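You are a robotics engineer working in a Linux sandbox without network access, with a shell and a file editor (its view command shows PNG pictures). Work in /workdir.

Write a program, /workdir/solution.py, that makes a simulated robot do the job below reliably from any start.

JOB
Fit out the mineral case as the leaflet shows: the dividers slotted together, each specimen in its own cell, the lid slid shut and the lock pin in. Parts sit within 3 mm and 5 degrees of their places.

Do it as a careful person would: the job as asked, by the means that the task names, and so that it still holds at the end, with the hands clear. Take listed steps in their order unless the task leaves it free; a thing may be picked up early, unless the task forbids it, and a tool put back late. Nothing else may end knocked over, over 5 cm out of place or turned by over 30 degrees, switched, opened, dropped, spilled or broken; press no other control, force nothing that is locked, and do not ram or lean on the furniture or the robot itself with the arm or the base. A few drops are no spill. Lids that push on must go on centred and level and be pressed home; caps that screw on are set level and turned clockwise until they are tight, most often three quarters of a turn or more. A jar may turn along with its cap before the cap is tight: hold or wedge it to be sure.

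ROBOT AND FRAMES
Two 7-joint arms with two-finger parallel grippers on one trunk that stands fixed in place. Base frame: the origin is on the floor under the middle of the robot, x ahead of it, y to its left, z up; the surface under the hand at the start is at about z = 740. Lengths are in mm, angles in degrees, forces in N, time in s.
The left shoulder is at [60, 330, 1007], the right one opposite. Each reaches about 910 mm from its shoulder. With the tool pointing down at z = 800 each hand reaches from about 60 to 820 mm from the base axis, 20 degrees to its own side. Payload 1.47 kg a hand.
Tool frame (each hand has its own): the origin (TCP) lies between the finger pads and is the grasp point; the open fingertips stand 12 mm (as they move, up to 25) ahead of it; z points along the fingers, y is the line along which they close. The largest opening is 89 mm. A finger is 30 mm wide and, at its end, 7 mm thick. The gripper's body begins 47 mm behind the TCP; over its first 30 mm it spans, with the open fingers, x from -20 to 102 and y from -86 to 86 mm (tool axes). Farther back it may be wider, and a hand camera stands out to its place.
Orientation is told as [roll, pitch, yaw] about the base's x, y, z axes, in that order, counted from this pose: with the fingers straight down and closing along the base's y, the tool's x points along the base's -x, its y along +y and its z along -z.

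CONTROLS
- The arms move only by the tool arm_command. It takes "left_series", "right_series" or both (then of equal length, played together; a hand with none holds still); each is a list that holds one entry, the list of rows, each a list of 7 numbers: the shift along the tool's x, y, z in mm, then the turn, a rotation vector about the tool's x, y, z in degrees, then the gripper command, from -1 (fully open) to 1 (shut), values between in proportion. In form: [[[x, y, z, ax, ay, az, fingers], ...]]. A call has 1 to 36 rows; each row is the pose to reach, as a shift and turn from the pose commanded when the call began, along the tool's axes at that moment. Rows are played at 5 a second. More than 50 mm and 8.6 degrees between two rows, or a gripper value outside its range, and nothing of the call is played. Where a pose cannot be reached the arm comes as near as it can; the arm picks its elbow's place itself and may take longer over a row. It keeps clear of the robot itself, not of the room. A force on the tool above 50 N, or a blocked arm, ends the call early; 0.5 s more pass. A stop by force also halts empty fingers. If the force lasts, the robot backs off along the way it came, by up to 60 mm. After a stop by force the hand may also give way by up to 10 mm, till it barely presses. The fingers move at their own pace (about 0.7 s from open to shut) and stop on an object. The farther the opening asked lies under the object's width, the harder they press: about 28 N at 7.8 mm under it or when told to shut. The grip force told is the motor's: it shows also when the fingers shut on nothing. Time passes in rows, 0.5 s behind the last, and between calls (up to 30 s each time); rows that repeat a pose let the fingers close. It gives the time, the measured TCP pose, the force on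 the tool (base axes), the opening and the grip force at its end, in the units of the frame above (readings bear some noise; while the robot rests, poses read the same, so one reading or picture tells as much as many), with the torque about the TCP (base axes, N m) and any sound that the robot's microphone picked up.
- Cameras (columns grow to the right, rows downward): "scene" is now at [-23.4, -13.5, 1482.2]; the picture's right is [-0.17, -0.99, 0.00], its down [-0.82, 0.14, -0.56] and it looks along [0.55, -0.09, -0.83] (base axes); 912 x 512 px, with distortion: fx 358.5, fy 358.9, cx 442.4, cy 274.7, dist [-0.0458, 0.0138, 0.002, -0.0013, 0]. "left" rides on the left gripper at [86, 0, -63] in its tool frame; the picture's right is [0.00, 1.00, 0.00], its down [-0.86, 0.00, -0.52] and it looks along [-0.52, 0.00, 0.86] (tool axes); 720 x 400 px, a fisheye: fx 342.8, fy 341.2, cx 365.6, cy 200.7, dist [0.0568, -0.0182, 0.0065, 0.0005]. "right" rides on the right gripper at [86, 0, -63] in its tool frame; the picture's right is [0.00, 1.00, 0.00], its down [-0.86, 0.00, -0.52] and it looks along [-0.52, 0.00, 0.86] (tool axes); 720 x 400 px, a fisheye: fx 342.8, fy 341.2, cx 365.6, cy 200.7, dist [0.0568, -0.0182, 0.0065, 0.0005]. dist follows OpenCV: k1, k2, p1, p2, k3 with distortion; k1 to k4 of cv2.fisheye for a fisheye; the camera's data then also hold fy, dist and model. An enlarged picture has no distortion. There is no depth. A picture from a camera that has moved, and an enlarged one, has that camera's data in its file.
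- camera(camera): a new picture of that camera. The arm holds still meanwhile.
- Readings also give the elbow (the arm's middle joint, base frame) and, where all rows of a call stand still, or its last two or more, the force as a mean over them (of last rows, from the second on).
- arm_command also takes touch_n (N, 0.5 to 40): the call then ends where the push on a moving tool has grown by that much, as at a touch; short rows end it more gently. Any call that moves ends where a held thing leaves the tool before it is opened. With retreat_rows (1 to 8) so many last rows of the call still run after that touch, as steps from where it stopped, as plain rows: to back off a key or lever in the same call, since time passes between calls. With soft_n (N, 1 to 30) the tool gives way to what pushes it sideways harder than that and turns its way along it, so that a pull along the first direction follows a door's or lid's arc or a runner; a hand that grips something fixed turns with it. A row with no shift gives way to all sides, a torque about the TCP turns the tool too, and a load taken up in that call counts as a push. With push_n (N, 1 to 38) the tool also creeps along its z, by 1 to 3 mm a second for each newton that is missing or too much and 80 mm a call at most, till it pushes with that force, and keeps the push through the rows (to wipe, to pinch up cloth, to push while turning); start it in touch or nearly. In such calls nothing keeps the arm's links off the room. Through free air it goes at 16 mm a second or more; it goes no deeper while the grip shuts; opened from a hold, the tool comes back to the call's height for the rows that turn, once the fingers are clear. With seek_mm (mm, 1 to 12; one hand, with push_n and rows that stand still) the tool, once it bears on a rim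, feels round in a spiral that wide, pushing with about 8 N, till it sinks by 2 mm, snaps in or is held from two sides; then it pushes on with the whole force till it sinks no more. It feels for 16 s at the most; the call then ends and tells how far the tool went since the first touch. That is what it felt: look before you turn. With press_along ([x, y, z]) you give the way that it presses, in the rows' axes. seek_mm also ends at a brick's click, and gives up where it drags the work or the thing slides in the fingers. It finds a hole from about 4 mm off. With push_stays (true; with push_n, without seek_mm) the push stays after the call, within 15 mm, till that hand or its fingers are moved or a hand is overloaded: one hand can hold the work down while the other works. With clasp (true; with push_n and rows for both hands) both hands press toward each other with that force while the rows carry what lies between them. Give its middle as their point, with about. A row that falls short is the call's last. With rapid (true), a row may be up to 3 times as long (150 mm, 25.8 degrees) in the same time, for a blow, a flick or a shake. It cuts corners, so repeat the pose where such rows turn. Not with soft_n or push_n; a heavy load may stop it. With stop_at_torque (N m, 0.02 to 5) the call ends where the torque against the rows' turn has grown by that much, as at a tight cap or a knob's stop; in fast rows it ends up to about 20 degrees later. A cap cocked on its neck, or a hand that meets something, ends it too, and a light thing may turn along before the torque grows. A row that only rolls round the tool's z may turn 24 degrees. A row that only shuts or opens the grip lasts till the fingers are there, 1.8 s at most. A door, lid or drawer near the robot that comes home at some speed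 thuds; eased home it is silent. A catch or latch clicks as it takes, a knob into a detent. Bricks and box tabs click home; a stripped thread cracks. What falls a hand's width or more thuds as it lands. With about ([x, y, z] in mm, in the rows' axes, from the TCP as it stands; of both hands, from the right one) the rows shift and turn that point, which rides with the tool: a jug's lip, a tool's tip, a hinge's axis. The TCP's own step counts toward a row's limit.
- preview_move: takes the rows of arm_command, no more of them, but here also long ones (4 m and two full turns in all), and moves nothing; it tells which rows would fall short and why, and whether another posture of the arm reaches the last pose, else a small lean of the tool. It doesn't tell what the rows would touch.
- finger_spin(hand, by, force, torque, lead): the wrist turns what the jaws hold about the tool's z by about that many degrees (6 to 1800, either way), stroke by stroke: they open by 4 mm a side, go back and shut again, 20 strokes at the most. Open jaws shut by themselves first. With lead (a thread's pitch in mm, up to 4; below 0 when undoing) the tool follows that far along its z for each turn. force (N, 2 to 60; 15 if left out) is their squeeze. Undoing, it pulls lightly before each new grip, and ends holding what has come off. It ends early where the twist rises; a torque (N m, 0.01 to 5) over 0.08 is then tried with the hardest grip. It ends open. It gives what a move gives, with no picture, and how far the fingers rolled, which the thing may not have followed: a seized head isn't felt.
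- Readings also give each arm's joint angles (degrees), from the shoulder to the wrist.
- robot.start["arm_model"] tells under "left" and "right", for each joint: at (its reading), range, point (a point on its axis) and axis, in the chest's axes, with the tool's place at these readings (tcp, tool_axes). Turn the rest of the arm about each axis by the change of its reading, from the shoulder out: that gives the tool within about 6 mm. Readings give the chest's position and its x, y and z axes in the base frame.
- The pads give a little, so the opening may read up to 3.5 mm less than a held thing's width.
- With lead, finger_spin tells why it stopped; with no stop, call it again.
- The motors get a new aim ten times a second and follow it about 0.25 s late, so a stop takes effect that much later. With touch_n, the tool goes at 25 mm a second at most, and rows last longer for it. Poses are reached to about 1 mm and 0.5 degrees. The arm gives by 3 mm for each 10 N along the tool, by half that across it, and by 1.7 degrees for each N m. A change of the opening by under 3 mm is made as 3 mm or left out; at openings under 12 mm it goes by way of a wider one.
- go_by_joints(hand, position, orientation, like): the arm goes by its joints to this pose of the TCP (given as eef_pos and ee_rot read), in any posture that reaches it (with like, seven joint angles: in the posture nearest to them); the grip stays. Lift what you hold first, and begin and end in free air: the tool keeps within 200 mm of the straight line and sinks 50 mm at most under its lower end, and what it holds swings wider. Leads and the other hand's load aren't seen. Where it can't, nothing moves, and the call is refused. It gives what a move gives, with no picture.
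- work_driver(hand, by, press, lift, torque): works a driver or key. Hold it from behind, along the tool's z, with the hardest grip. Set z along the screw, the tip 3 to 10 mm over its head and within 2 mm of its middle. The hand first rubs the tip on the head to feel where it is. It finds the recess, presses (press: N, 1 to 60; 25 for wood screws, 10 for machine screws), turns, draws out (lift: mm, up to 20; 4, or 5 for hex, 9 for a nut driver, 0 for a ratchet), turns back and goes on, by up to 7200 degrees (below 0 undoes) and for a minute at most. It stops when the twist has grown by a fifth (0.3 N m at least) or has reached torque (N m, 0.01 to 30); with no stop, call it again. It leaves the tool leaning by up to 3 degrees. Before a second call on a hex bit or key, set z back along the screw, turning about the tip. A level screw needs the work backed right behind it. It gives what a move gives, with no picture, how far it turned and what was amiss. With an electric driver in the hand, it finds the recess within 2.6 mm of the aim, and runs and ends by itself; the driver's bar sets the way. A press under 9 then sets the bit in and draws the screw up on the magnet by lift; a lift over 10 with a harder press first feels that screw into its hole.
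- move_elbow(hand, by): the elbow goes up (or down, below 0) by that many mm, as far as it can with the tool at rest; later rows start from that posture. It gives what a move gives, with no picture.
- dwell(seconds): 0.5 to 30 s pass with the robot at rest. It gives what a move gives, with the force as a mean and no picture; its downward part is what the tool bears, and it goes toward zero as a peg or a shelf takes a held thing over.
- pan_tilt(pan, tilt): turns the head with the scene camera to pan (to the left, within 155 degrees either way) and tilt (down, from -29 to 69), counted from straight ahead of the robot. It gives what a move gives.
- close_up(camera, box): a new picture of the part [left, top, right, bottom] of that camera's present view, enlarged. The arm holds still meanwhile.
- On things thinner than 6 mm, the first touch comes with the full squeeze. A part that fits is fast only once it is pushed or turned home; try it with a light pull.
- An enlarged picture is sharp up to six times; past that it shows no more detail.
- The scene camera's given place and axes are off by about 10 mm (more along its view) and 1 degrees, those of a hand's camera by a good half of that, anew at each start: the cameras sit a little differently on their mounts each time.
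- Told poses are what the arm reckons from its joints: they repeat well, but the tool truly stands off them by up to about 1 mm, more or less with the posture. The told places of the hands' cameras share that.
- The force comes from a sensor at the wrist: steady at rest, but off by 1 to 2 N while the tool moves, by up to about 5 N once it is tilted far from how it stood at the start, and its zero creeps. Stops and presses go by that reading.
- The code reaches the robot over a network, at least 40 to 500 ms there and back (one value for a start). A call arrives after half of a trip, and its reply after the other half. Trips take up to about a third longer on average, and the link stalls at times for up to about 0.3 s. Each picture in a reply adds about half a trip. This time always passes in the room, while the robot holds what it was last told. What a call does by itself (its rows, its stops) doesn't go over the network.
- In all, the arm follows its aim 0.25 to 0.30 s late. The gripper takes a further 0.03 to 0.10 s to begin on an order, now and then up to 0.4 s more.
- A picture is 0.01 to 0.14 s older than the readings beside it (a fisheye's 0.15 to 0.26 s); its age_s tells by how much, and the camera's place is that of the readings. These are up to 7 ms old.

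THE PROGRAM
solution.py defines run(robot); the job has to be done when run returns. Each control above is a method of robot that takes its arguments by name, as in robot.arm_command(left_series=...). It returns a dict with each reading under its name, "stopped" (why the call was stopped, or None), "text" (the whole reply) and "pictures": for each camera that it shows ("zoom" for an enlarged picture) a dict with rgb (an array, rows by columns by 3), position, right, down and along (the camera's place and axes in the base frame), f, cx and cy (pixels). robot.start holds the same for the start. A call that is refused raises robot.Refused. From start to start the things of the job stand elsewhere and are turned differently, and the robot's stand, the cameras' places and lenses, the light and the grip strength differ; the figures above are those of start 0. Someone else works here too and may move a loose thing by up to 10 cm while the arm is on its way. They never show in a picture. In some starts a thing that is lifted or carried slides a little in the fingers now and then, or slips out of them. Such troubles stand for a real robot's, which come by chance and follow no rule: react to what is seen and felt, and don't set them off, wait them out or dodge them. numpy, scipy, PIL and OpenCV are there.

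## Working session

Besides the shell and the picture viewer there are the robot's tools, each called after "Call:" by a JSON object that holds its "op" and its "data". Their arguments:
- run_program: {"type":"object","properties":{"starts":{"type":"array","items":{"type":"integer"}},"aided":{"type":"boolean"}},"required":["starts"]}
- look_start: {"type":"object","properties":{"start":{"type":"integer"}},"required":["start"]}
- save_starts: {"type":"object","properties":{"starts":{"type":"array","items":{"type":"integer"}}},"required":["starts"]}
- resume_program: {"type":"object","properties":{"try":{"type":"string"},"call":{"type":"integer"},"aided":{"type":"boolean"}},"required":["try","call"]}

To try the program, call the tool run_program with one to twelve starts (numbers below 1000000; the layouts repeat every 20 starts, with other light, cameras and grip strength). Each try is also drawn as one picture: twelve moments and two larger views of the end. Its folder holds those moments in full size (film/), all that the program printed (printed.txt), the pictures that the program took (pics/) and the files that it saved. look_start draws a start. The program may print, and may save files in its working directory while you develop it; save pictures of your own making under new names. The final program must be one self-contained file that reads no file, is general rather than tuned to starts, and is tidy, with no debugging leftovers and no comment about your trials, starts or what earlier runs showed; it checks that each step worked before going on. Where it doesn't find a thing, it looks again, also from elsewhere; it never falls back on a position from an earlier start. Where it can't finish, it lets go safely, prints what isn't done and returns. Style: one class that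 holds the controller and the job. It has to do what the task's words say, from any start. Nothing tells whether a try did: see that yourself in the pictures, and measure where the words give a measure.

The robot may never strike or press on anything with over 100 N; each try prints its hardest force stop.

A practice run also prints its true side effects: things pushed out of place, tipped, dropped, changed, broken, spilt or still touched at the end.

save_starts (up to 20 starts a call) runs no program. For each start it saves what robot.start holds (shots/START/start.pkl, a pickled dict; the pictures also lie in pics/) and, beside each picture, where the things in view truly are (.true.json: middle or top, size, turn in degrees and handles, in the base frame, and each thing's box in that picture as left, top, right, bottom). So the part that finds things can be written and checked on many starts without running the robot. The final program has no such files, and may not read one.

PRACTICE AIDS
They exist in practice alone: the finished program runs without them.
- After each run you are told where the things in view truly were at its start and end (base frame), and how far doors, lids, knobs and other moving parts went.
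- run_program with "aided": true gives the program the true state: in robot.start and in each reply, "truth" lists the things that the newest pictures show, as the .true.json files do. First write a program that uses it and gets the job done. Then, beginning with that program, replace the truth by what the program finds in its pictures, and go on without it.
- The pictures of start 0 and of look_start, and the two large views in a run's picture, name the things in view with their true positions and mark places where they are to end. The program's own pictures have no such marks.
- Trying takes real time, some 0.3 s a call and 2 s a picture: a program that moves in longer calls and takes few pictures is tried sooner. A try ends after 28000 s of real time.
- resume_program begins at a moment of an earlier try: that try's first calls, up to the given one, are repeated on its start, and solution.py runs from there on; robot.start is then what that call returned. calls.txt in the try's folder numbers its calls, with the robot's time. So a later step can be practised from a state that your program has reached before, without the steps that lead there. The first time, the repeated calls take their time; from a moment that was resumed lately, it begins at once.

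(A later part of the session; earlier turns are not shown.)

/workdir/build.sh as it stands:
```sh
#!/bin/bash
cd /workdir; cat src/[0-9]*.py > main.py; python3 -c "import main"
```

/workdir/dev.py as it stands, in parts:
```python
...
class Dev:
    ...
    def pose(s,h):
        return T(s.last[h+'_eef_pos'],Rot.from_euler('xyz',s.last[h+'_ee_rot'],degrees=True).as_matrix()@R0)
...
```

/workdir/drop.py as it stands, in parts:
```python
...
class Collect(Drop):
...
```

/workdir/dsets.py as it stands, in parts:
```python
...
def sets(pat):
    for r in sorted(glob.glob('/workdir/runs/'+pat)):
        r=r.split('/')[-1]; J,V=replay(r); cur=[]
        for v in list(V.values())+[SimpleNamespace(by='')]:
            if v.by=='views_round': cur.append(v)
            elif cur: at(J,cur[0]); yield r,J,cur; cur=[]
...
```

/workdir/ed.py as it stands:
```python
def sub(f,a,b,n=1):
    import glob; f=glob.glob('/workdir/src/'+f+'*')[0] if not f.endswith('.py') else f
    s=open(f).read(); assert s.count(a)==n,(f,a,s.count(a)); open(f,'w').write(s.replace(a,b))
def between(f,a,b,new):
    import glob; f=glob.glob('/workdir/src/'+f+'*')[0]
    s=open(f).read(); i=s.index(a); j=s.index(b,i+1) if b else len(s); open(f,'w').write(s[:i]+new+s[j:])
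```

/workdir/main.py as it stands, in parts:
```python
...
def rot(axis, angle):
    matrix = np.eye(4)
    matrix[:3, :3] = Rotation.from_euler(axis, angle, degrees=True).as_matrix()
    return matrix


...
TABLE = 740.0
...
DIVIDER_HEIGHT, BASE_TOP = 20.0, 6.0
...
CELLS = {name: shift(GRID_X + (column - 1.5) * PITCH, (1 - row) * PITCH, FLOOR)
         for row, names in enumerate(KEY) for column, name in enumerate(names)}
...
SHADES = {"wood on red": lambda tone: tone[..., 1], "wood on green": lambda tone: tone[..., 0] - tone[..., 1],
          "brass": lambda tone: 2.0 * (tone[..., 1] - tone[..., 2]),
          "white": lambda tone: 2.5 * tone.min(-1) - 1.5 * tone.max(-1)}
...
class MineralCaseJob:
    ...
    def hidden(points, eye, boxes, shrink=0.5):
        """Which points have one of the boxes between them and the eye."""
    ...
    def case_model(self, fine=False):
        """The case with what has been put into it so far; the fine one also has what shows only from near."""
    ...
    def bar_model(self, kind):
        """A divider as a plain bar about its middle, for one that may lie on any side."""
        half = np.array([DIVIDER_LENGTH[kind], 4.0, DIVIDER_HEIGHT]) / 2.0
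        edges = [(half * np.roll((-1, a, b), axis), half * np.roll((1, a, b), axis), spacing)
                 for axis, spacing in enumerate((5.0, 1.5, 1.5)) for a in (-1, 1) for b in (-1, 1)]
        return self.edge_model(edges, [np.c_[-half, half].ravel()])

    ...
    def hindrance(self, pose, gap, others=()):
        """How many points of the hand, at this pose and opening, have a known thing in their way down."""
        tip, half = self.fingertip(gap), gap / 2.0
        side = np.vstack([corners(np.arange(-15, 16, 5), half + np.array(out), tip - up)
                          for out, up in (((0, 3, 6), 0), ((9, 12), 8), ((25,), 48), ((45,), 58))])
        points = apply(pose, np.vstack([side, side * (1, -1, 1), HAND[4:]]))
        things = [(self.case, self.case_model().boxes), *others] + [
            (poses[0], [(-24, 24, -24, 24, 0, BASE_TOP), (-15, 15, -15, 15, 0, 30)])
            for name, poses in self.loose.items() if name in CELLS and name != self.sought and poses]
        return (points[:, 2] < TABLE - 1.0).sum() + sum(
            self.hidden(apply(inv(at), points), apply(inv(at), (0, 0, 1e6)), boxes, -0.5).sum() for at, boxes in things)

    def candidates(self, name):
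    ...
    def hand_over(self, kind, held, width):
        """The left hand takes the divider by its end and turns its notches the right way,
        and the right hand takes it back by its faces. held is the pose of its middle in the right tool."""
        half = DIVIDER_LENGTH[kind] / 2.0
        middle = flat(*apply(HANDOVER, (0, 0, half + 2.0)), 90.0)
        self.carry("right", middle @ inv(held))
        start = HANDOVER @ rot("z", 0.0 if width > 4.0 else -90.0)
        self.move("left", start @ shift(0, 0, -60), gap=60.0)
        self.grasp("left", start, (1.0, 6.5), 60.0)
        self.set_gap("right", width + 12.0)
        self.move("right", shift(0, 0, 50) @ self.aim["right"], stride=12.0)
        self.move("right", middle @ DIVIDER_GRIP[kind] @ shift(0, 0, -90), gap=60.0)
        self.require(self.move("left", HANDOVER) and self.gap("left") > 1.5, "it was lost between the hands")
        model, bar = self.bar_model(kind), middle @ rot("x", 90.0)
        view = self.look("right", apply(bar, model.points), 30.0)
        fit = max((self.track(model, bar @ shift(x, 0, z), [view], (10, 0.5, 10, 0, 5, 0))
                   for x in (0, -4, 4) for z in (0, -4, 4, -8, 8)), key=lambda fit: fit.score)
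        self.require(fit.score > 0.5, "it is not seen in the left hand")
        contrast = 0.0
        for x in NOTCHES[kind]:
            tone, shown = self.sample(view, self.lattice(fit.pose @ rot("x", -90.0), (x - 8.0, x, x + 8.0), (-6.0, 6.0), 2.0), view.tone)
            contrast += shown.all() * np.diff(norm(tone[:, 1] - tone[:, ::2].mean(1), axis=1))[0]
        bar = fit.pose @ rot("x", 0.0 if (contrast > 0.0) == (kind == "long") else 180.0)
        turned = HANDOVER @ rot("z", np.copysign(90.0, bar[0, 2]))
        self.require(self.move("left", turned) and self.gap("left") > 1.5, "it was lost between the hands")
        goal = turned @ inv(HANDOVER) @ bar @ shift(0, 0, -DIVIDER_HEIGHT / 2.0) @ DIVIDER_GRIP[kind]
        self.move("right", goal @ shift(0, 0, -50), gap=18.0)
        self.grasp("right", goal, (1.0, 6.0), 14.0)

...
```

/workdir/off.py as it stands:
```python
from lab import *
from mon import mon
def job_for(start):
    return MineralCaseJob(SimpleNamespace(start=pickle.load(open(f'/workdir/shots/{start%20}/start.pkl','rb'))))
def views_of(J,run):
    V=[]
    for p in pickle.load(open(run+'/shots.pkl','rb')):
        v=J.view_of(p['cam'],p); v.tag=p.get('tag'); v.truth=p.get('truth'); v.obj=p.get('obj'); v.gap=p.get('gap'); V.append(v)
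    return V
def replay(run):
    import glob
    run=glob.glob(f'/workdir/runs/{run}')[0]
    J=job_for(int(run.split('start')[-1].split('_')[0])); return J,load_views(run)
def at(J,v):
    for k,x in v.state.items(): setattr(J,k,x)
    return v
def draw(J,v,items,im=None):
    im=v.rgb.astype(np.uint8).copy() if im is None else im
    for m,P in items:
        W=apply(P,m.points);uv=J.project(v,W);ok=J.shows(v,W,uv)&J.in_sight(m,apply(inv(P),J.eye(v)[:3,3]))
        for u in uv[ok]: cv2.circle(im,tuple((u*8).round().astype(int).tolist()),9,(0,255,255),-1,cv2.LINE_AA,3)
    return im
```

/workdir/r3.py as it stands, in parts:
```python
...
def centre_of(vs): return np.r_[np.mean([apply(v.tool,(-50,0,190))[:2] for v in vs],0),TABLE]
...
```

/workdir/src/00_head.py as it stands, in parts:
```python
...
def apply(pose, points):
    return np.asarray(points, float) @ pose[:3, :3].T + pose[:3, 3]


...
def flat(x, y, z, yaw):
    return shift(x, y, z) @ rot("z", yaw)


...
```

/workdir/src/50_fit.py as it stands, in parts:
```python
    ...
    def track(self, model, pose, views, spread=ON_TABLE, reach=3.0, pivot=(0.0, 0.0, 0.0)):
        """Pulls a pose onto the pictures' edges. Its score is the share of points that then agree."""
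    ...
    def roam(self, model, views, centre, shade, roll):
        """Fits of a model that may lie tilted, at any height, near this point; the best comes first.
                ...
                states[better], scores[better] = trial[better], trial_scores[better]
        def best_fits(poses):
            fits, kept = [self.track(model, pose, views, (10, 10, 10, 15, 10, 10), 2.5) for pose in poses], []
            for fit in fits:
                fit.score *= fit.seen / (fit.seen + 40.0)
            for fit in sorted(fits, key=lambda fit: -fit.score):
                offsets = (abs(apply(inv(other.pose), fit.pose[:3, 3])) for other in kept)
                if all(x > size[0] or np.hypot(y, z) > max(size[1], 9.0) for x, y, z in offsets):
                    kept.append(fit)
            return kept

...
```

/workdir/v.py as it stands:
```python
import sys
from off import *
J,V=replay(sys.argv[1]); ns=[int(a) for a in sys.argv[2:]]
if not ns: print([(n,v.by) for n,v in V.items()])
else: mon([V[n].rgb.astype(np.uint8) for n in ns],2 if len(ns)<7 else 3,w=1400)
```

View /workdir/pics/a.png

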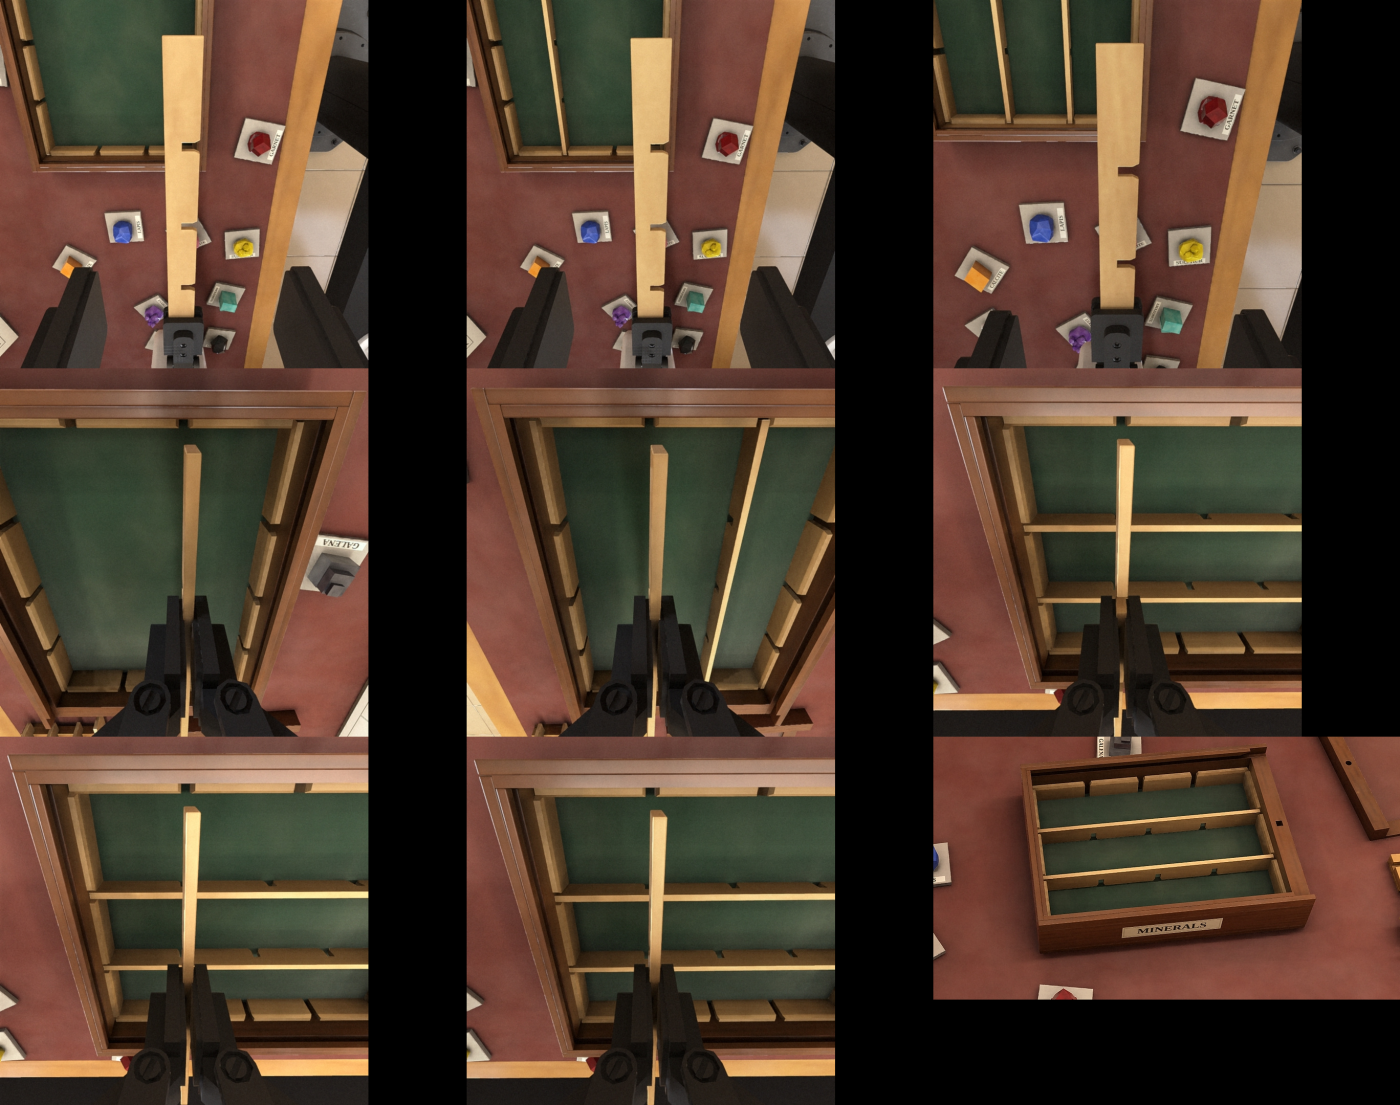

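```bash
cd /workdir && python3 - <<'E'
from ed import *
sub('80','(contrast > 0.0) == (kind == "long")','(contrast < 0.0) == (kind == "long")')
E
grep -nE "=====|ROAM|TROUBLE|DROP|END|find hand_over|feel enter|held moved|find inspect" runs/025_start8/log.txt | cut -c1-230 | head -50; python3 v.py 025_start8 | tr -d "'" | sed 's/([0-9]*, table_views), //g; s/([0-9]*, map_table), //g; s/([0-9]*, calibrate), //g'
```

```text
1:   ===== prepare () after call 0 real 0
66:   ===== seat_divider (0,) after call 56 real 90
71:   find inspect (506.4 -454.4 747.3 | yaw 77.43 tilt 0.0) moved [-0.5  0.5  0.3  0.   0.   0.9] score 0.99/158
77:   DROP at row 26 of 28 (562.0 -125.9 845.0 | yaw -87.55 tilt 0.0)
80:   TROUBLE it was lost on the way
104:   ROAM [ 552. -184.  740.] 0.87/685 [ 556. -178.  776.] [-178.  -10.  -97.]; 0.63/272 [ 450. -161.  771.] [-128.    0.  -87.]; 0.63/289 [ 618. -151.  780.] [-177.    0.  -87.];
135:   held moved [ 0.4  0.8 -0.  -0.   0.  -0. ]
139:   feel enter_divider left 4.7
142:   ===== seat_divider (1,) after call 126 real 259
145:   find inspect (477.5 -447.6 747.4 | yaw 77.45 tilt 0.0) moved [ 0.5 -0.4  0.4  0.   0.   0.9] score 0.98/158
151:   DROP at row 27 of 28 (507.8 -128.1 836.0 | yaw -87.29 tilt 0.0)
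154:   TROUBLE it was lost on the way
178:   ROAM [ 501. -187.  740.] 0.85/674 [ 508. -159.  774.] [-180.   -9.  -88.]; 0.66/327 [ 617. -151.  781.] [  2.   0. -87.]; 0.48/297 [ 445. -167.  773.] [-125.    0.  -87.];
208:   TROUBLE it was lost on the way
232:   ROAM [ 501. -188.  740.] 0.69/372 [422. -57. 753.] [-180.    2.   76.]; 0.68/496 [ 562. -157.  761.] [171.  -0. -87.]; 0.68/329 [ 617. -151.  781.] [177.  -0.  93.];
263:   held moved [-0.4  0.8  0.   0.   0.  -0. ]
267:   feel enter_divider left 3.5
270:   ===== seat_divider (2,) after call 246 real 537
273:   find inspect (418.4 -434.2 747.3 | yaw 77.59 tilt 0.0) moved [ 0.3  0.2  0.3  0.   0.  -0.4] score 1.00/124
279:   DROP at row 7 of 17 (467.3 -295.1 845.0 | yaw 122.62 tilt 0.0)
282:   TROUBLE it was lost on the way
306:   ROAM [ 481. -254.  740.] 0.69/344 [ 510. -192.  762.] [10.  0. 93.]; 0.67/312 [ 447. -440.  758.] [-180.    0.   77.]; 0.65/266 [ 506. -107.  762.] [10.  0. 93.];
320:   TROUBLE the fingers met something on their way down
352:   ROAM [ 481. -254.  740.] 0.80/399 [ 512. -180.  775.] [-10.  12. -89.]; 0.79/536 [ 450. -305.  742.] [ 90.  -0. -56.]; 0.76/313 [ 447. -440.  757.] [-180.   -0. -103.];
383:   held moved [ 0.   0.7  0.  -0.  -0.  -0. ]
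391:   held moved [-0.   0.6  0.  -0.  -0.   0. ]
395:   feel enter_divider left 23.8
401:   held moved [-0.   0.7  0.  -0.   0.  -0. ]
405:   feel enter_divider left 19.8
431:   find inspect (387.6 -427.4 747.5 | yaw 77.35 tilt 0.0) moved [-2.1  0.4  0.5  0.   0.   0.9] score 1.00/124
435:   TROUBLE the fingers met something on their way down
453:   find inspect (390.0 -427.8 747.4 | yaw 77.37 tilt 0.0) moved [-0.7 -0.2  0.4  0.   0.   0.9] score 1.00/124
457:   TROUBLE the fingers met something on their way down
463:   END s [254, -163, 17]; s [135, -97, 2]; s [272, -106, 17]; l [287, -149, 18]; l [-4, 26, 17]; pyr [-424, -117, 8] 136; mal [-353, 116, 8] -11; qua [-485, 109, 8] -157; gar [-90, 110, 6] -69; lap [-57, -133, 7] -101; cal [-1
[(49, prepare), (61, inspect), (83, views_round), (86, views_round), (89, views_round), (92, views_round), (110, hand_over), (121, align), (129, inspect), (151, views_round), (154, views_round), (157, views_round), (160, views_round), (178, hand_over), (203, views_round), (206, views_round), (209, views_round), (212, views_round), (230, hand_over), (241, align), (249, inspect), (271, views_round), (274, views_round), (277, views_round), (280, views_round), (313, views_round), (316, views_round), (319, views_round), (322, views_round), (340, hand_over), (351, align), (358, align), (366, align), (390, inspect), (408, inspect), (415, run)]
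```

```bash
cd /workdir && sed -n '179,208p;233,247p' runs/025_start8/log.txt | sed -E 's/ q\[[^]]*\]//; s/stopped in row ([0-9]+) \((left|right) hand\): /r\1 /' | cut -c1-175;  python3 v.py 025_start8 151 157 178 203 209 230 241 271 313
```

```text
#161 t327.5  right=9 -> [507.3, -139.7, 854.9] [0.4, -9.2, -88.0] F[-0.1, 0.5, -0.3]  gap 16.4  
#162 t328.6  right=2 -> [507.5, -145.2, 814.0] [0.5, -9.2, -87.8] F[-0.4, 1.0, 0.0]  gap 16.4  
#163 t330.6  right=7 touch_n=5.0 -> [507.8, -150.0, 789.6] [0.5, -9.2, -87.8] F[-0.6, 0.2, -0.1]  gap 16.4  
   feel grasp left 0.0
#164 t332.2  right=3 -> [507.8, -150.0, 789.7] [0.5, -9.2, -87.8] F[-0.5, 0.3, 0.0]  gap 4.0  
#165 t333.6  right=4 -> [507.4, -146.3, 814.2] [0.5, -9.4, -87.9] F[0.0, -1.7, -0.4]  gap 4.0  
#166 t335.1  right=4 -> [508.0, -146.2, 900.3] [0.5, -9.2, -87.8] F[-0.6, 0.3, 0.1]  gap 4.0  
#167 t338.0 go_by_joints hand=left position=[430.0, 250.0, 930.0] -> [429.5, 250.8, 930.0] [89.9, -0.2, 180.0] F[-0.2, 0.3, -0.2]  gap 59.6  
#168 t343.4  right=24 -> [430.5, -66.6, 946.7] [0.3, 0.3, 90.3] F[-0.3, 0.1, 0.0]  gap 4.0  
#169 t346.6  left=13 -> [429.9, 109.1, 929.6] [110.4, -89.6, 159.5] F[0.0, 0.4, -0.2]  gap 59.6  
#170 t347.7  left=2 -> [429.9, 74.5, 930.1] [177.4, -89.9, 92.5] F[-0.2, 0.0, 0.1]  gap 59.6  
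#171 t349.7  left=7 touch_n=5.0 -> [430.3, 49.2, 930.0] [-178.2, -90.0, 88.1] F[-0.3, 0.2, 0.2]  gap 59.6  
   feel grasp left 0.0
#172 t351.3  left=3 -> [430.6, 49.3, 930.1] [-165.3, -90.0, 75.4] F[0.8, -0.2, 0.2]  gap 4.0  
#173 t352.7  right=3 -> [430.5, -66.7, 946.7] [0.3, 0.3, 90.4] F[-0.2, 0.4, 0.3]  gap 16.0  
#174 t354.4  right=5 -> [430.3, -66.4, 997.4] [0.2, 0.3, 90.4] F[-0.4, 0.7, -0.1]  gap 16.0  
#175 t355.6  right=3 -> [431.2, -95.1, 1050.8] [0.1, 0.2, 90.3] F[-0.2, 0.0, -0.2]  gap 60.1  
#176 t358.8  left=13 -> [430.4, 49.9, 930.4] [89.9, 0.3, 179.9] F[-0.3, 0.2, 0.1]  gap 4.0  
#178 close_up right
#179 t363.6  left=13 -> [430.5, 49.7, 930.5] [-46.7, 89.8, 43.3] F[-0.3, 0.2, -0.4]  gap 4.0  
#180 t365.1  right=2 -> [428.4, -93.1, 999.0] [0.1, -0.5, 90.1] F[-0.4, 0.5, 0.3]  gap 18.1  
#181 t366.1  right=1 -> [428.1, -93.0, 974.0] [0.1, -0.4, 90.1] F[-0.6, 0.0, 0.2]  gap 18.1  
#182 t368.1  right=7 touch_n=5.0 -> [428.5, -92.4, 949.2] [0.1, -0.4, 90.2] F[-0.8, 0.0, -0.2]  gap 18.1  
   feel grasp left 0.0
#183 t369.6  right=3 -> [428.7, -92.7, 949.5] [0.1, -0.6, 89.9] F[-0.2, -0.1, 0.6]  gap 4.0  
#184 t371.2  left=3 -> [430.5, 49.8, 930.5] [-152.0, 90.0, -62.0] F[-0.3, 0.2, -0.1]  gap 59.6  
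#185 t371.9  left=16 -> [429.8, 65.2, 930.5] [-143.0, 90.0, -53.0] F[0.1, 0.1, 0.1]  gap 59.6 STOP r1 the held thing left the tool; the commanded pose is now the measured one 
#186 t376.5 go_by_joints hand=left position=[200.0, 640.0, 1050.0] -> [200.7, 639.4, 1050.0] [0.0, 0.0, -120.1] F[-0.2, 0.1, 0.0]  gap 59.6  
#187 t381.9  right=24 -> [506.4, -126.7, 836.7] [0.1, -0.1, -87.3] F[-0.5, 0.0, 0.0]  gap 0.0  
   TROUBLE it was lost on the way
#213 t442.1  right=11 -> [434.0, -12.1, 834.5] [-0.3, -1.7, -104.3] F[-0.3, 0.6, 0.1]  gap 15.5  
#214 t443.1  right=2 -> [433.6, -13.7, 793.0] [-0.3, -1.7, -104.2] F[-0.2, 0.6, -0.1]  gap 15.5  
#215 t445.2  right=7 touch_n=5.0 -> [433.5, -14.6, 767.9] [-0.3, -1.7, -104.3] F[-0.4, 0.6, 0.0]  gap 15.5  
   feel grasp left 0.0
#216 t446.8  right=3 -> [433.4, -14.4, 768.0] [-0.3, -1.7, -104.3] F[-0.3, 0.3, 0.2]  gap 4.0  
#217 t448.2  right=4 -> [433.7, -13.9, 794.1] [-0.3, -1.7, -104.3] F[-0.2, 0.7, -0.1]  gap 4.0  
#218 t449.9  right=5 -> [434.0, -14.0, 900.1] [-0.3, -1.7, -104.3] F[0.1, 0.1, -0.8]  gap 4.0  
#219 t452.8 go_by_joints hand=left position=[430.0, 250.0, 930.0] -> [430.1, 249.9, 929.6] [90.1, 0.2, 180.0] F[-0.2, 0.3, 0.0]  gap 59.6  
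#220 t457.6  right=21 -> [431.3, -102.1, 946.4] [0.3, -0.2, 90.0] F[-0.2, 0.1, -0.1]  gap 4.0  
#221 t460.8  left=13 -> [430.2, 110.1, 929.9] [-80.7, -89.6, -9.5] F[-0.1, 0.4, -0.2]  gap 59.6  
#222 t461.8  left=2 -> [429.8, 75.3, 930.4] [-85.9, -89.8, -4.3] F[0.0, 0.2, -0.3]  gap 59.6  
#223 t463.9  left=7 touch_n=5.0 -> [429.6, 50.8, 930.3] [-77.8, -89.8, -12.4] F[0.0, 0.0, 0.1]  gap 59.6  
   feel grasp left 0.0
#224 t465.7  left=3 -> [430.1, 50.7, 930.3] [-74.6, -89.8, -15.2] F[2.2, -0.5, 0.1] T[-0.03, 0.04, 0.19] gap 4.0  
#225 t467.1  right=3 -> [431.4, -101.8, 947.0] [0.4, -0.2, 89.9] F[-0.2, 0.3, -0.3]  gap 16.0  
```

View /workdir/pics/a.png

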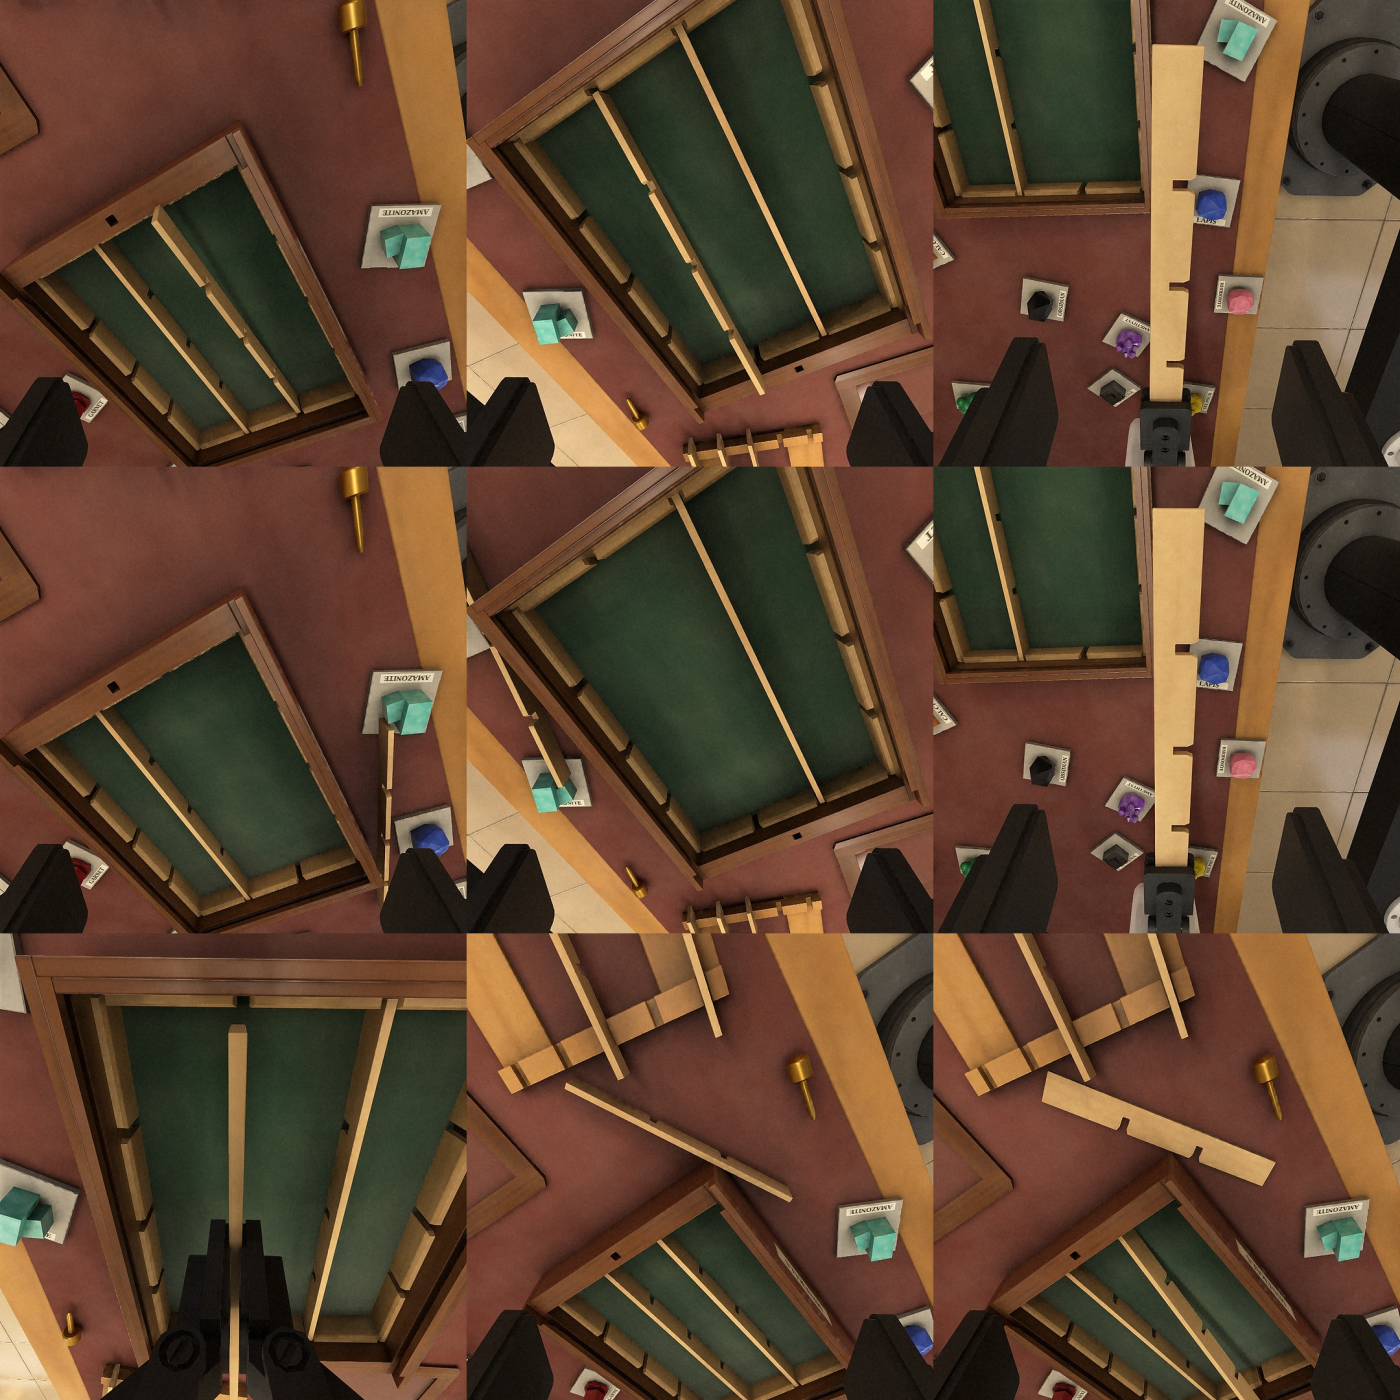

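```bash
cd /workdir && cat dsets.py r3.py; python3 v.py 025_start8 271 274 277 280
```

```text
from off import *
import glob
def sets(pat):
    for r in sorted(glob.glob('/workdir/runs/'+pat)):
        r=r.split('/')[-1]; J,V=replay(r); cur=[]
        for v in list(V.values())+[SimpleNamespace(by='')]:
            if v.by=='views_round': cur.append(v)
            elif cur: at(J,cur[0]); yield r,J,cur; cur=[]
if __name__=='__main__':
    ims=[]
    for r,J,vs in sets(sys.argv[1]):
        im=cv2.resize(vs[min(1,len(vs)-1)].rgb.astype(np.uint8),(360,300),interpolation=cv2.INTER_AREA); cv2.putText(im,'%s %d %d'%(r[9:],vs[0].n,len(vs)),(3,15),0,.5,(255,255,0)); ims.append(im)
    print(len(ims),vs[0].rgb.shape); mon(ims[:25],5)
from dsets import *
from multiprocessing import Pool
def centre_of(vs): return np.r_[np.mean([apply(v.tool,(-50,0,190))[:2] for v in vs],0),TABLE]
def work(a):
    res=[]
    for r,J,vs in sets(a):
        for v in vs: v.screens=v.screens[:1]+[(J.case,J.case_model().boxes)]
        kind=DIVIDER_SEATS[vs[0].step[1][0]][0]; c=centre_of(vs); t=time.time()
        fits=J.roam(J.bar_model(kind),vs,c,SHADES['brass'],70.0); t=time.time()-t
        T={tuple(a['centre']):a['yaw'] for v in vs for a in v.truth if kind in a['name']}
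        def tr(P):
            d=[(norm(P[:3,3]-c),abs(wrap(2*(y-np.degrees(np.arctan2(P[1,0],P[0,0])))))/2) for c,y in T.items()]; return min(d,default=(99,99))
        s=f'{r[9:]} {vs[0].n} {kind} {t:.0f}s: '; seen=[]
        for f in fits[:5]:
            if any(norm(f.pose[:3,3]-o)<4 for o in seen): continue
            seen.append(f.pose[:3,3]); d,a=tr(f.pose); st=abs(f.pose[2,2])>.98 and abs(f.pose[2,3]-757)<3
            s+=('T' if d<5 and a<4 else 'n' if d<25 and a<5 else 'x')+('s' if st else '')+'%.0f/%d '%(100*f.score,f.seen)
            if len(seen)==5: break
        res.append(s)
    return res
if __name__=='__main__':
    for x in Pool(2).map(work,['023_start%d'%k for k in(1,3,5,8,12,19)],1): print('\n'.join(x))
```

View /workdir/pics/a.png

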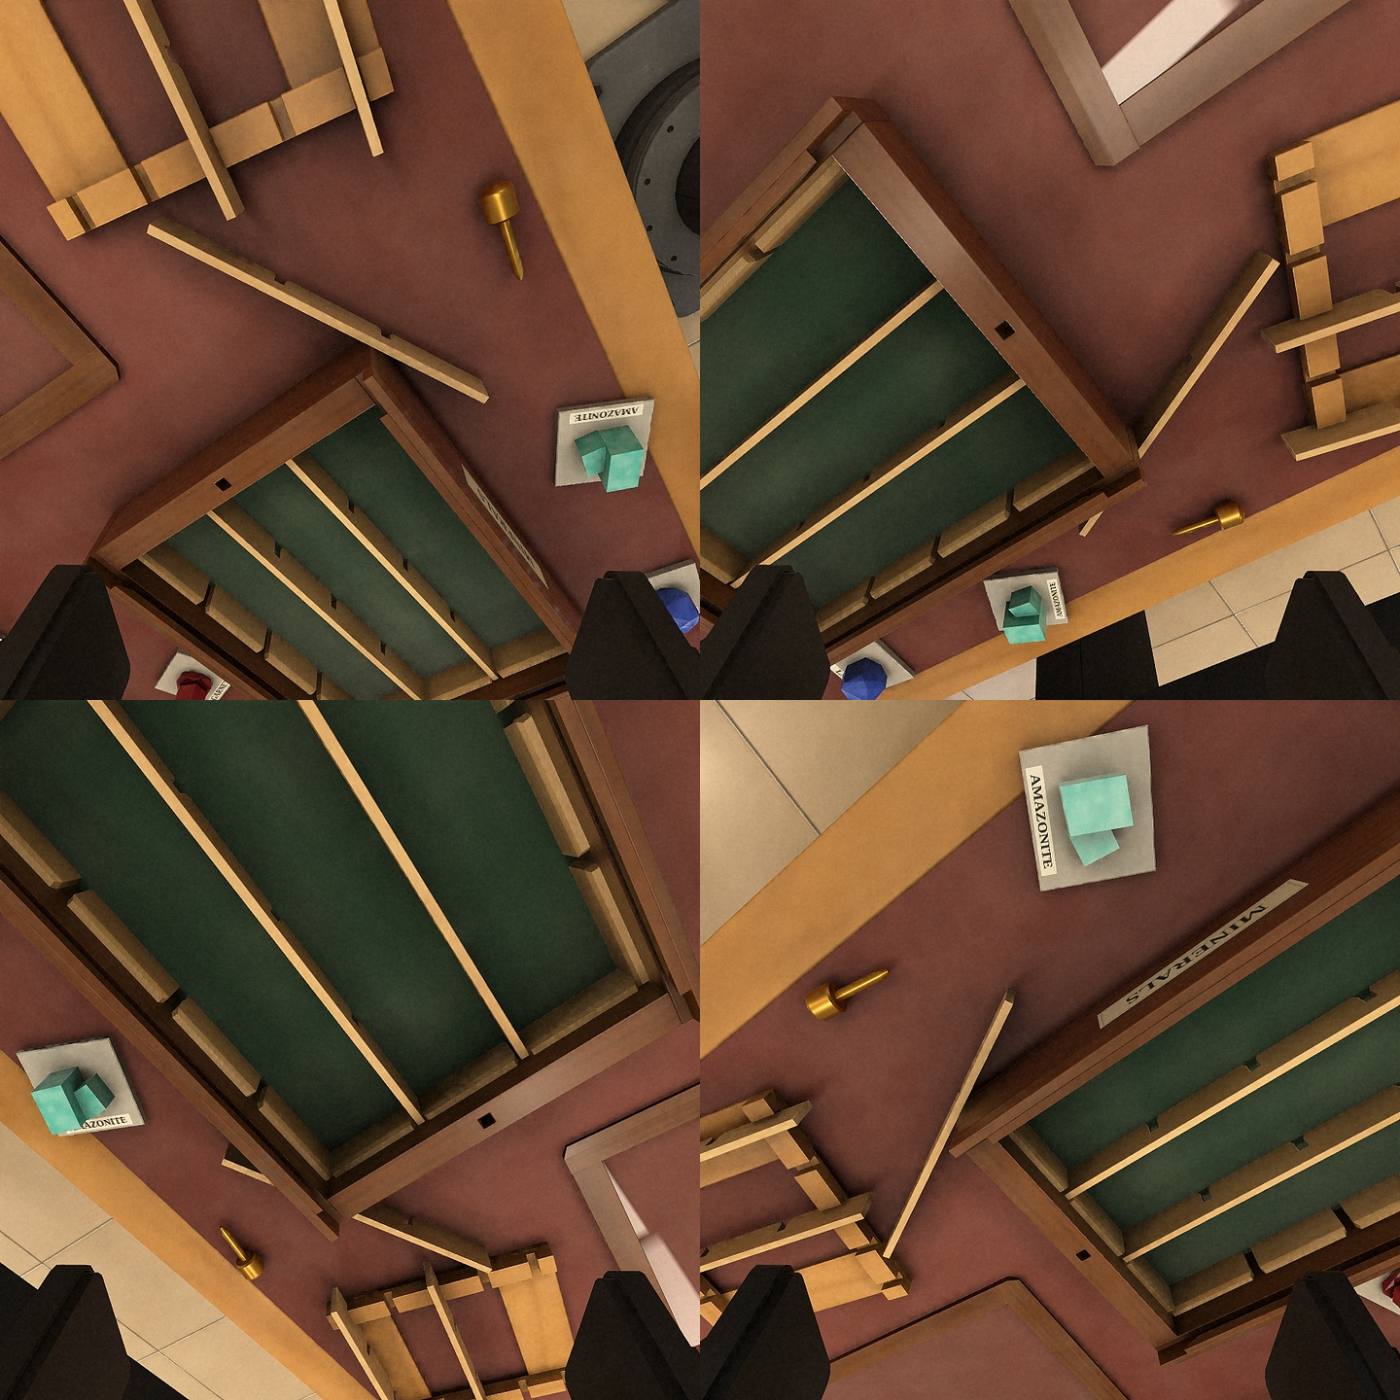

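```bash
cd /workdir && cat > r7.py <<'E'
from dsets import *
from r3 import centre_of
for r,J,vs in sets('025_start8'):
    if vs[0].n!=271: continue
    for v in vs: v.screens=v.screens[:1]+[(J.case,J.case_model().boxes)]
    print(J.seated,[(a['name'],a['centre'],a['yaw']) for a in vs[0].truth if 'short' in a['name']])
    m=J.bar_model('short')
    for k in range(2):
        fits=J.roam(m,vs,centre_of(vs),SHADES['brass'],70.0)
        for f in fits[:6]: print('%.2f/%d'%(f.score,f.seen),f.pose[:3,3].round(),Rotation.from_matrix(f.pose[:3,:3]).as_euler('xyz',degrees=True).round())
    a=[a for a in vs[0].truth if 'short' in a['name'] and a['centre'][1]>-380][0]
    for roll in range(-60,61,15):
        f=J.track(m,flat(*a['centre'],a['yaw'])@rot('x',roll),vs,(10,10,10,15,10,10),2.5)
        print(roll,'%.2f/%d'%(f.score,f.seen),f.pose[:3,3].round(),Rotation.from_matrix(f.pose[:3,:3]).as_euler('xyz',degrees=True).round())
E
./build.sh; python3 r7.py
```

```text
[0, 1] [('short divider', [388.0, -427.0, 757.0], -103.0), ('short divider', [457.0, -304.0, 750.0], -62.0), ('short divider', [446.0, -440.0, 757.0], -103.0)]
0.69/369 [ 510. -179.  762.] [10.  0. 93.]
0.67/314 [ 447. -440.  758.] [  -0.   -0. -103.]
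0.62/490 [ 458. -304.  750.] [ -6.   0. 119.]
0.56/284 [ 615. -181.  777.] [ 3.  0. 93.]
0.52/198 [ 447. -126.  769.] [-65.   1.  93.]
0.51/244 [ 456. -150.  775.] [-175.   -2.   91.]
0.68/364 [ 508. -158.  762.] [10. -0. 93.]
0.62/490 [ 458. -304.  750.] [ -6.   0. 119.]
0.56/296 [ 443. -452.  763.] [ -10.    2. -103.]
0.54/228 [ 448. -148.  770.] [114.  -2.  92.]
0.53/230 [ 455. -132.  776.] [ 5. -3. 91.]
0.50/465 [ 514. -157.  780.] [-20.  -0. -87.]
-60 0.39/444 [ 458. -304.  749.] [-59.  -1. -63.]
-45 0.47/520 [ 456. -305.  752.] [-35.   1. -63.]
-30 0.52/509 [ 457. -304.  750.] [-24.   0. -61.]
-15 0.67/496 [ 458. -304.  750.] [  1.  -0. -61.]
0 0.68/496 [ 458. -304.  750.] [  1.  -0. -61.]
15 0.44/490 [ 458. -304.  750.] [ 16.   0. -63.]
30 0.48/483 [ 458. -304.  750.] [ 29.  -0. -61.]
45 0.45/471 [ 458. -304.  748.] [ 33.  -1. -62.]
60 0.44/471 [ 457. -305.  747.] [ 45.  -2. -62.]
```

```bash
cd /workdir && for f in runs/019*/log.txt runs/02[012]*/log.txt; do grep -n "left the tool" $f | while IFS=: read n rest; do echo "## $f $(head -$n $f | grep '=====' | tail -1 | cut -c10-50)"; sed -n "$((n-5)),${n}p" $f | grep '^#' | sed -E 's/ q\[[^]]*\]//; s/stopped in row ([0-9]+) \((left|right) hand\): /r\1 /; s/\] \[[^]]*\] F[^]]*\]/]/' | cut -c1-110; done; done
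```

```text
## runs/019_start8/log.txt place_specimen ('pyrite',) after call 140
#213 t367.8  left=1 -> [581.8, -77.1, 825.6] gap 25.2  
#214 t369.7  left=6 touch_n=4.0 -> [582.1, -76.9, 806.5] gap 25.2 STOP r6 the force on the tool changed by as 
#215 t370.9  left=11 touch_n=3.0 -> [582.2, -77.0, 806.5] gap 25.2 STOP r3 the force on the tool changed by as
#216 t377.7  left=31 -> [420.0, 342.7, 824.8] gap 0.0 STOP r31 the held thing left the tool; the commanded pos
## runs/019_start8/log.txt place_specimen ('calcite',) after call 39
#405 t664.7  left=3 -> [677.6, 24.2, 779.3] gap 23.1  
#406 t666.7  left=3 -> [678.6, 24.0, 794.8] gap 23.1  
#408 close_up left
#409 t669.6  left=11 -> [641.8, -15.7, 844.9] gap 0.0 STOP r5 the held thing left the tool; the commanded pose
## runs/019_start8/log.txt place_specimen ('galena',) after call 506
#512 t819.3  right=3 -> [491.7, 212.0, 779.7] gap 22.1  
#513 t820.5  right=3 -> [492.3, 211.8, 794.0] gap 22.1  
#515 close_up right
#516 t823.3  right=16 -> [491.3, 196.0, 846.2] gap 0.0 STOP r4 the held thing left the tool; the commanded pos
## runs/020_start1/log.txt seat_divider (2,) after call 87 real 166
#91 t177.0  right=3 -> [458.8, -468.5, 803.3] gap 18.0  
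#92 t179.2  right=7 touch_n=5.0 -> [458.3, -468.6, 778.5] gap 18.0  
#93 t180.9  right=3 -> [458.4, -468.6, 778.5] gap 4.1  
#94 t182.4  right=4 -> [458.4, -468.3, 803.9] gap 4.1  
#95 t184.2  right=17 -> [491.9, -382.2, 844.8] gap 0.0 STOP r6 the held thing left the tool; the commanded pos
## runs/021_start24/log.txt place_specimen ('amazonite',) after call 
#379 t741.5  right=3 -> [528.4, -17.2, 777.4]  gap 22.9  
#380 t743.0  right=3 -> [528.2, -17.7, 792.7]  gap 22.9  
#382 close_up right
#383 t747.3  right=24 -> [500.2, -52.6, 845.1]  gap 0.0 STOP r6 the held thing left the tool; the commanded po
## runs/021_start26/log.txt place_specimen ('amazonite',) after call 
#434 t827.9  right=3 -> [641.1, -156.4, 777.8]  gap 22.8  
#435 t829.4  right=3 -> [640.4, -156.5, 793.0]  gap 22.8  
#437 close_up right
#438 t833.1  right=26 -> [631.1, -161.9, 846.3]  gap 0.0 STOP r5 the held thing left the tool; the commanded p
## runs/021_start32/log.txt place_specimen ('obsidian',) after call 2
#279 t541.5  right=3 -> [320.3, 46.2, 777.1]  gap 25.5  
#280 t543.0  right=3 -> [320.3, 45.8, 792.2]  gap 25.5  
#282 close_up right
#283 t547.7  right=16 -> [428.9, -112.1, 845.5]  gap 0.0 STOP r10 the held thing left the tool; the commanded 
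## runs/021_start32/log.txt place_specimen ('galena',) after call 356
#367 t687.3  left=2 -> [579.4, 164.6, 802.8]  gap 45.9  
#368 t689.6  left=7 touch_n=5.0 -> [580.1, 164.3, 777.1]  gap 45.9  
#369 t691.4  left=3 -> [580.2, 164.3, 777.1]  gap 22.1  
#370 t693.9  left=4 -> [579.1, 164.8, 802.0]  gap 22.1  
#371 t695.9  left=9 -> [589.0, 93.3, 844.2]  gap 0.0 STOP r5 the held thing left the tool; the commanded pose 
## runs/021_start32/log.txt place_specimen ('galena',) after call 356
#391 t730.9  left=2 -> [591.6, 144.3, 802.2]  gap 45.9  
#392 t733.1  left=7 touch_n=5.0 -> [591.2, 143.6, 777.4]  gap 45.9  
#393 t735.0  left=3 -> [591.3, 143.8, 777.7]  gap 22.1  
#394 t737.1  left=4 -> [591.2, 143.9, 802.1]  gap 0.0 STOP r4 the held thing left the tool; the commanded pose
## runs/022_start27/log.txt place_specimen ('malachite',) after call 
#179 t348.0  right=3 -> [413.9, 61.6, 777.2]  gap 26.0  
#180 t349.3  right=3 -> [413.7, 62.0, 792.1]  gap 26.0  
#182 close_up right
#183 t352.9  right=35 -> [428.7, 31.7, 845.3]  gap 0.0 STOP r7 the held thing left the tool; the commanded pos
## runs/022_start39/log.txt seat_divider (1,) after call 95 real 240
#111 t207.2  right=6 touch_n=6.0 -> [399.3, -129.6, 784.0]  gap 3.8 STOP r4 the force on the tool changed by a
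#112 t209.4  right=7 -> [407.2, -245.0, 847.2]  gap 3.8  
#113 t212.9  right=14 touch_n=10.0 -> [408.3, -244.1, 817.3] T[0.03, -0.1, 0.01] gap 3.8  
#114 t214.6  right=7 -> [397.2, -165.5, 845.4]  gap 0.0 STOP r5 the held thing left the tool; the commanded po
## runs/022_start39/log.txt seat_divider (1,) after call 95 real 240
#169 t308.5  right=6 -> [392.8, -130.5, 836.4]  gap 3.8  
#171 close_up right
#172 t311.0  right=1 -> [398.4, -130.3, 830.4]  gap 3.8  
#173 t315.6  right=18 touch_n=6.0 -> [400.5, -129.9, 804.3]  gap 0.0 STOP r18 the held thing left the tool; th
```

```bash
cd /workdir && python3 - <<'E'
from ed import *
sub('50','''        def best_fits(poses):
            fits, kept = [self.track(model, pose, views, (10, 10, 10, 15, 10, 10), 2.5) for pose in poses], []
            for fit in fits:
                fit.score *= fit.seen / (fit.seen + 40.0)
''','''
        def best_fits(poses):
            fits, kept = [self.track(model, pose, views, (10, 10, 10, 15, 10, 10), 2.5) for pose in poses], []
            for fit in fits:
                overlap = self.covered(apply(fit.pose, 0.7 * points + 0.3 * points.mean(0))).mean()
                fit.score *= fit.seen / (fit.seen + 40.0) * (1.0 - overlap)
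''')
sub('60','''        things = [(self.case, self.case_model().boxes), *others] + [
            (poses[0], [(-24, 24, -24, 24, 0, BASE_TOP), (-15, 15, -15, 15, 0, 30)])
            for name, poses in self.loose.items() if name in CELLS and name != self.sought and poses]
        return (points[:, 2] < TABLE - 1.0).sum() + sum(
            self.hidden(apply(inv(at), points), apply(inv(at), (0, 0, 1e6)), boxes, -0.5).sum() for at, boxes in things)
''','''        specimens = [(poses[0], [(-24, 24, -24, 24, 0, BASE_TOP), (-15, 15, -15, 15, 0, 30)])
                     for name, poses in self.loose.items() if name in CELLS and name != self.sought and poses]
        return (self.covered(points, [*others, *specimens]) | (points[:, 2] < TABLE - 1.0)).sum()

    def covered(self, points, others=()):
        """Which points lie in or under the case or one of the other things, each a pose with boxes."""
        return np.any([self.hidden(apply(inv(at), points), apply(inv(at), (0, 0, 1e6)), boxes, -0.5)
                       for at, boxes in [(self.case, self.case_model().boxes), *others]], 0)
''')
E
./build.sh
cat > solution.py <<'E'
import sys; sys.path.insert(0,'/workdir')
from drop import *
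def run(robot): Collect(robot,'spec').run()
E
```

```text
(no output)
```

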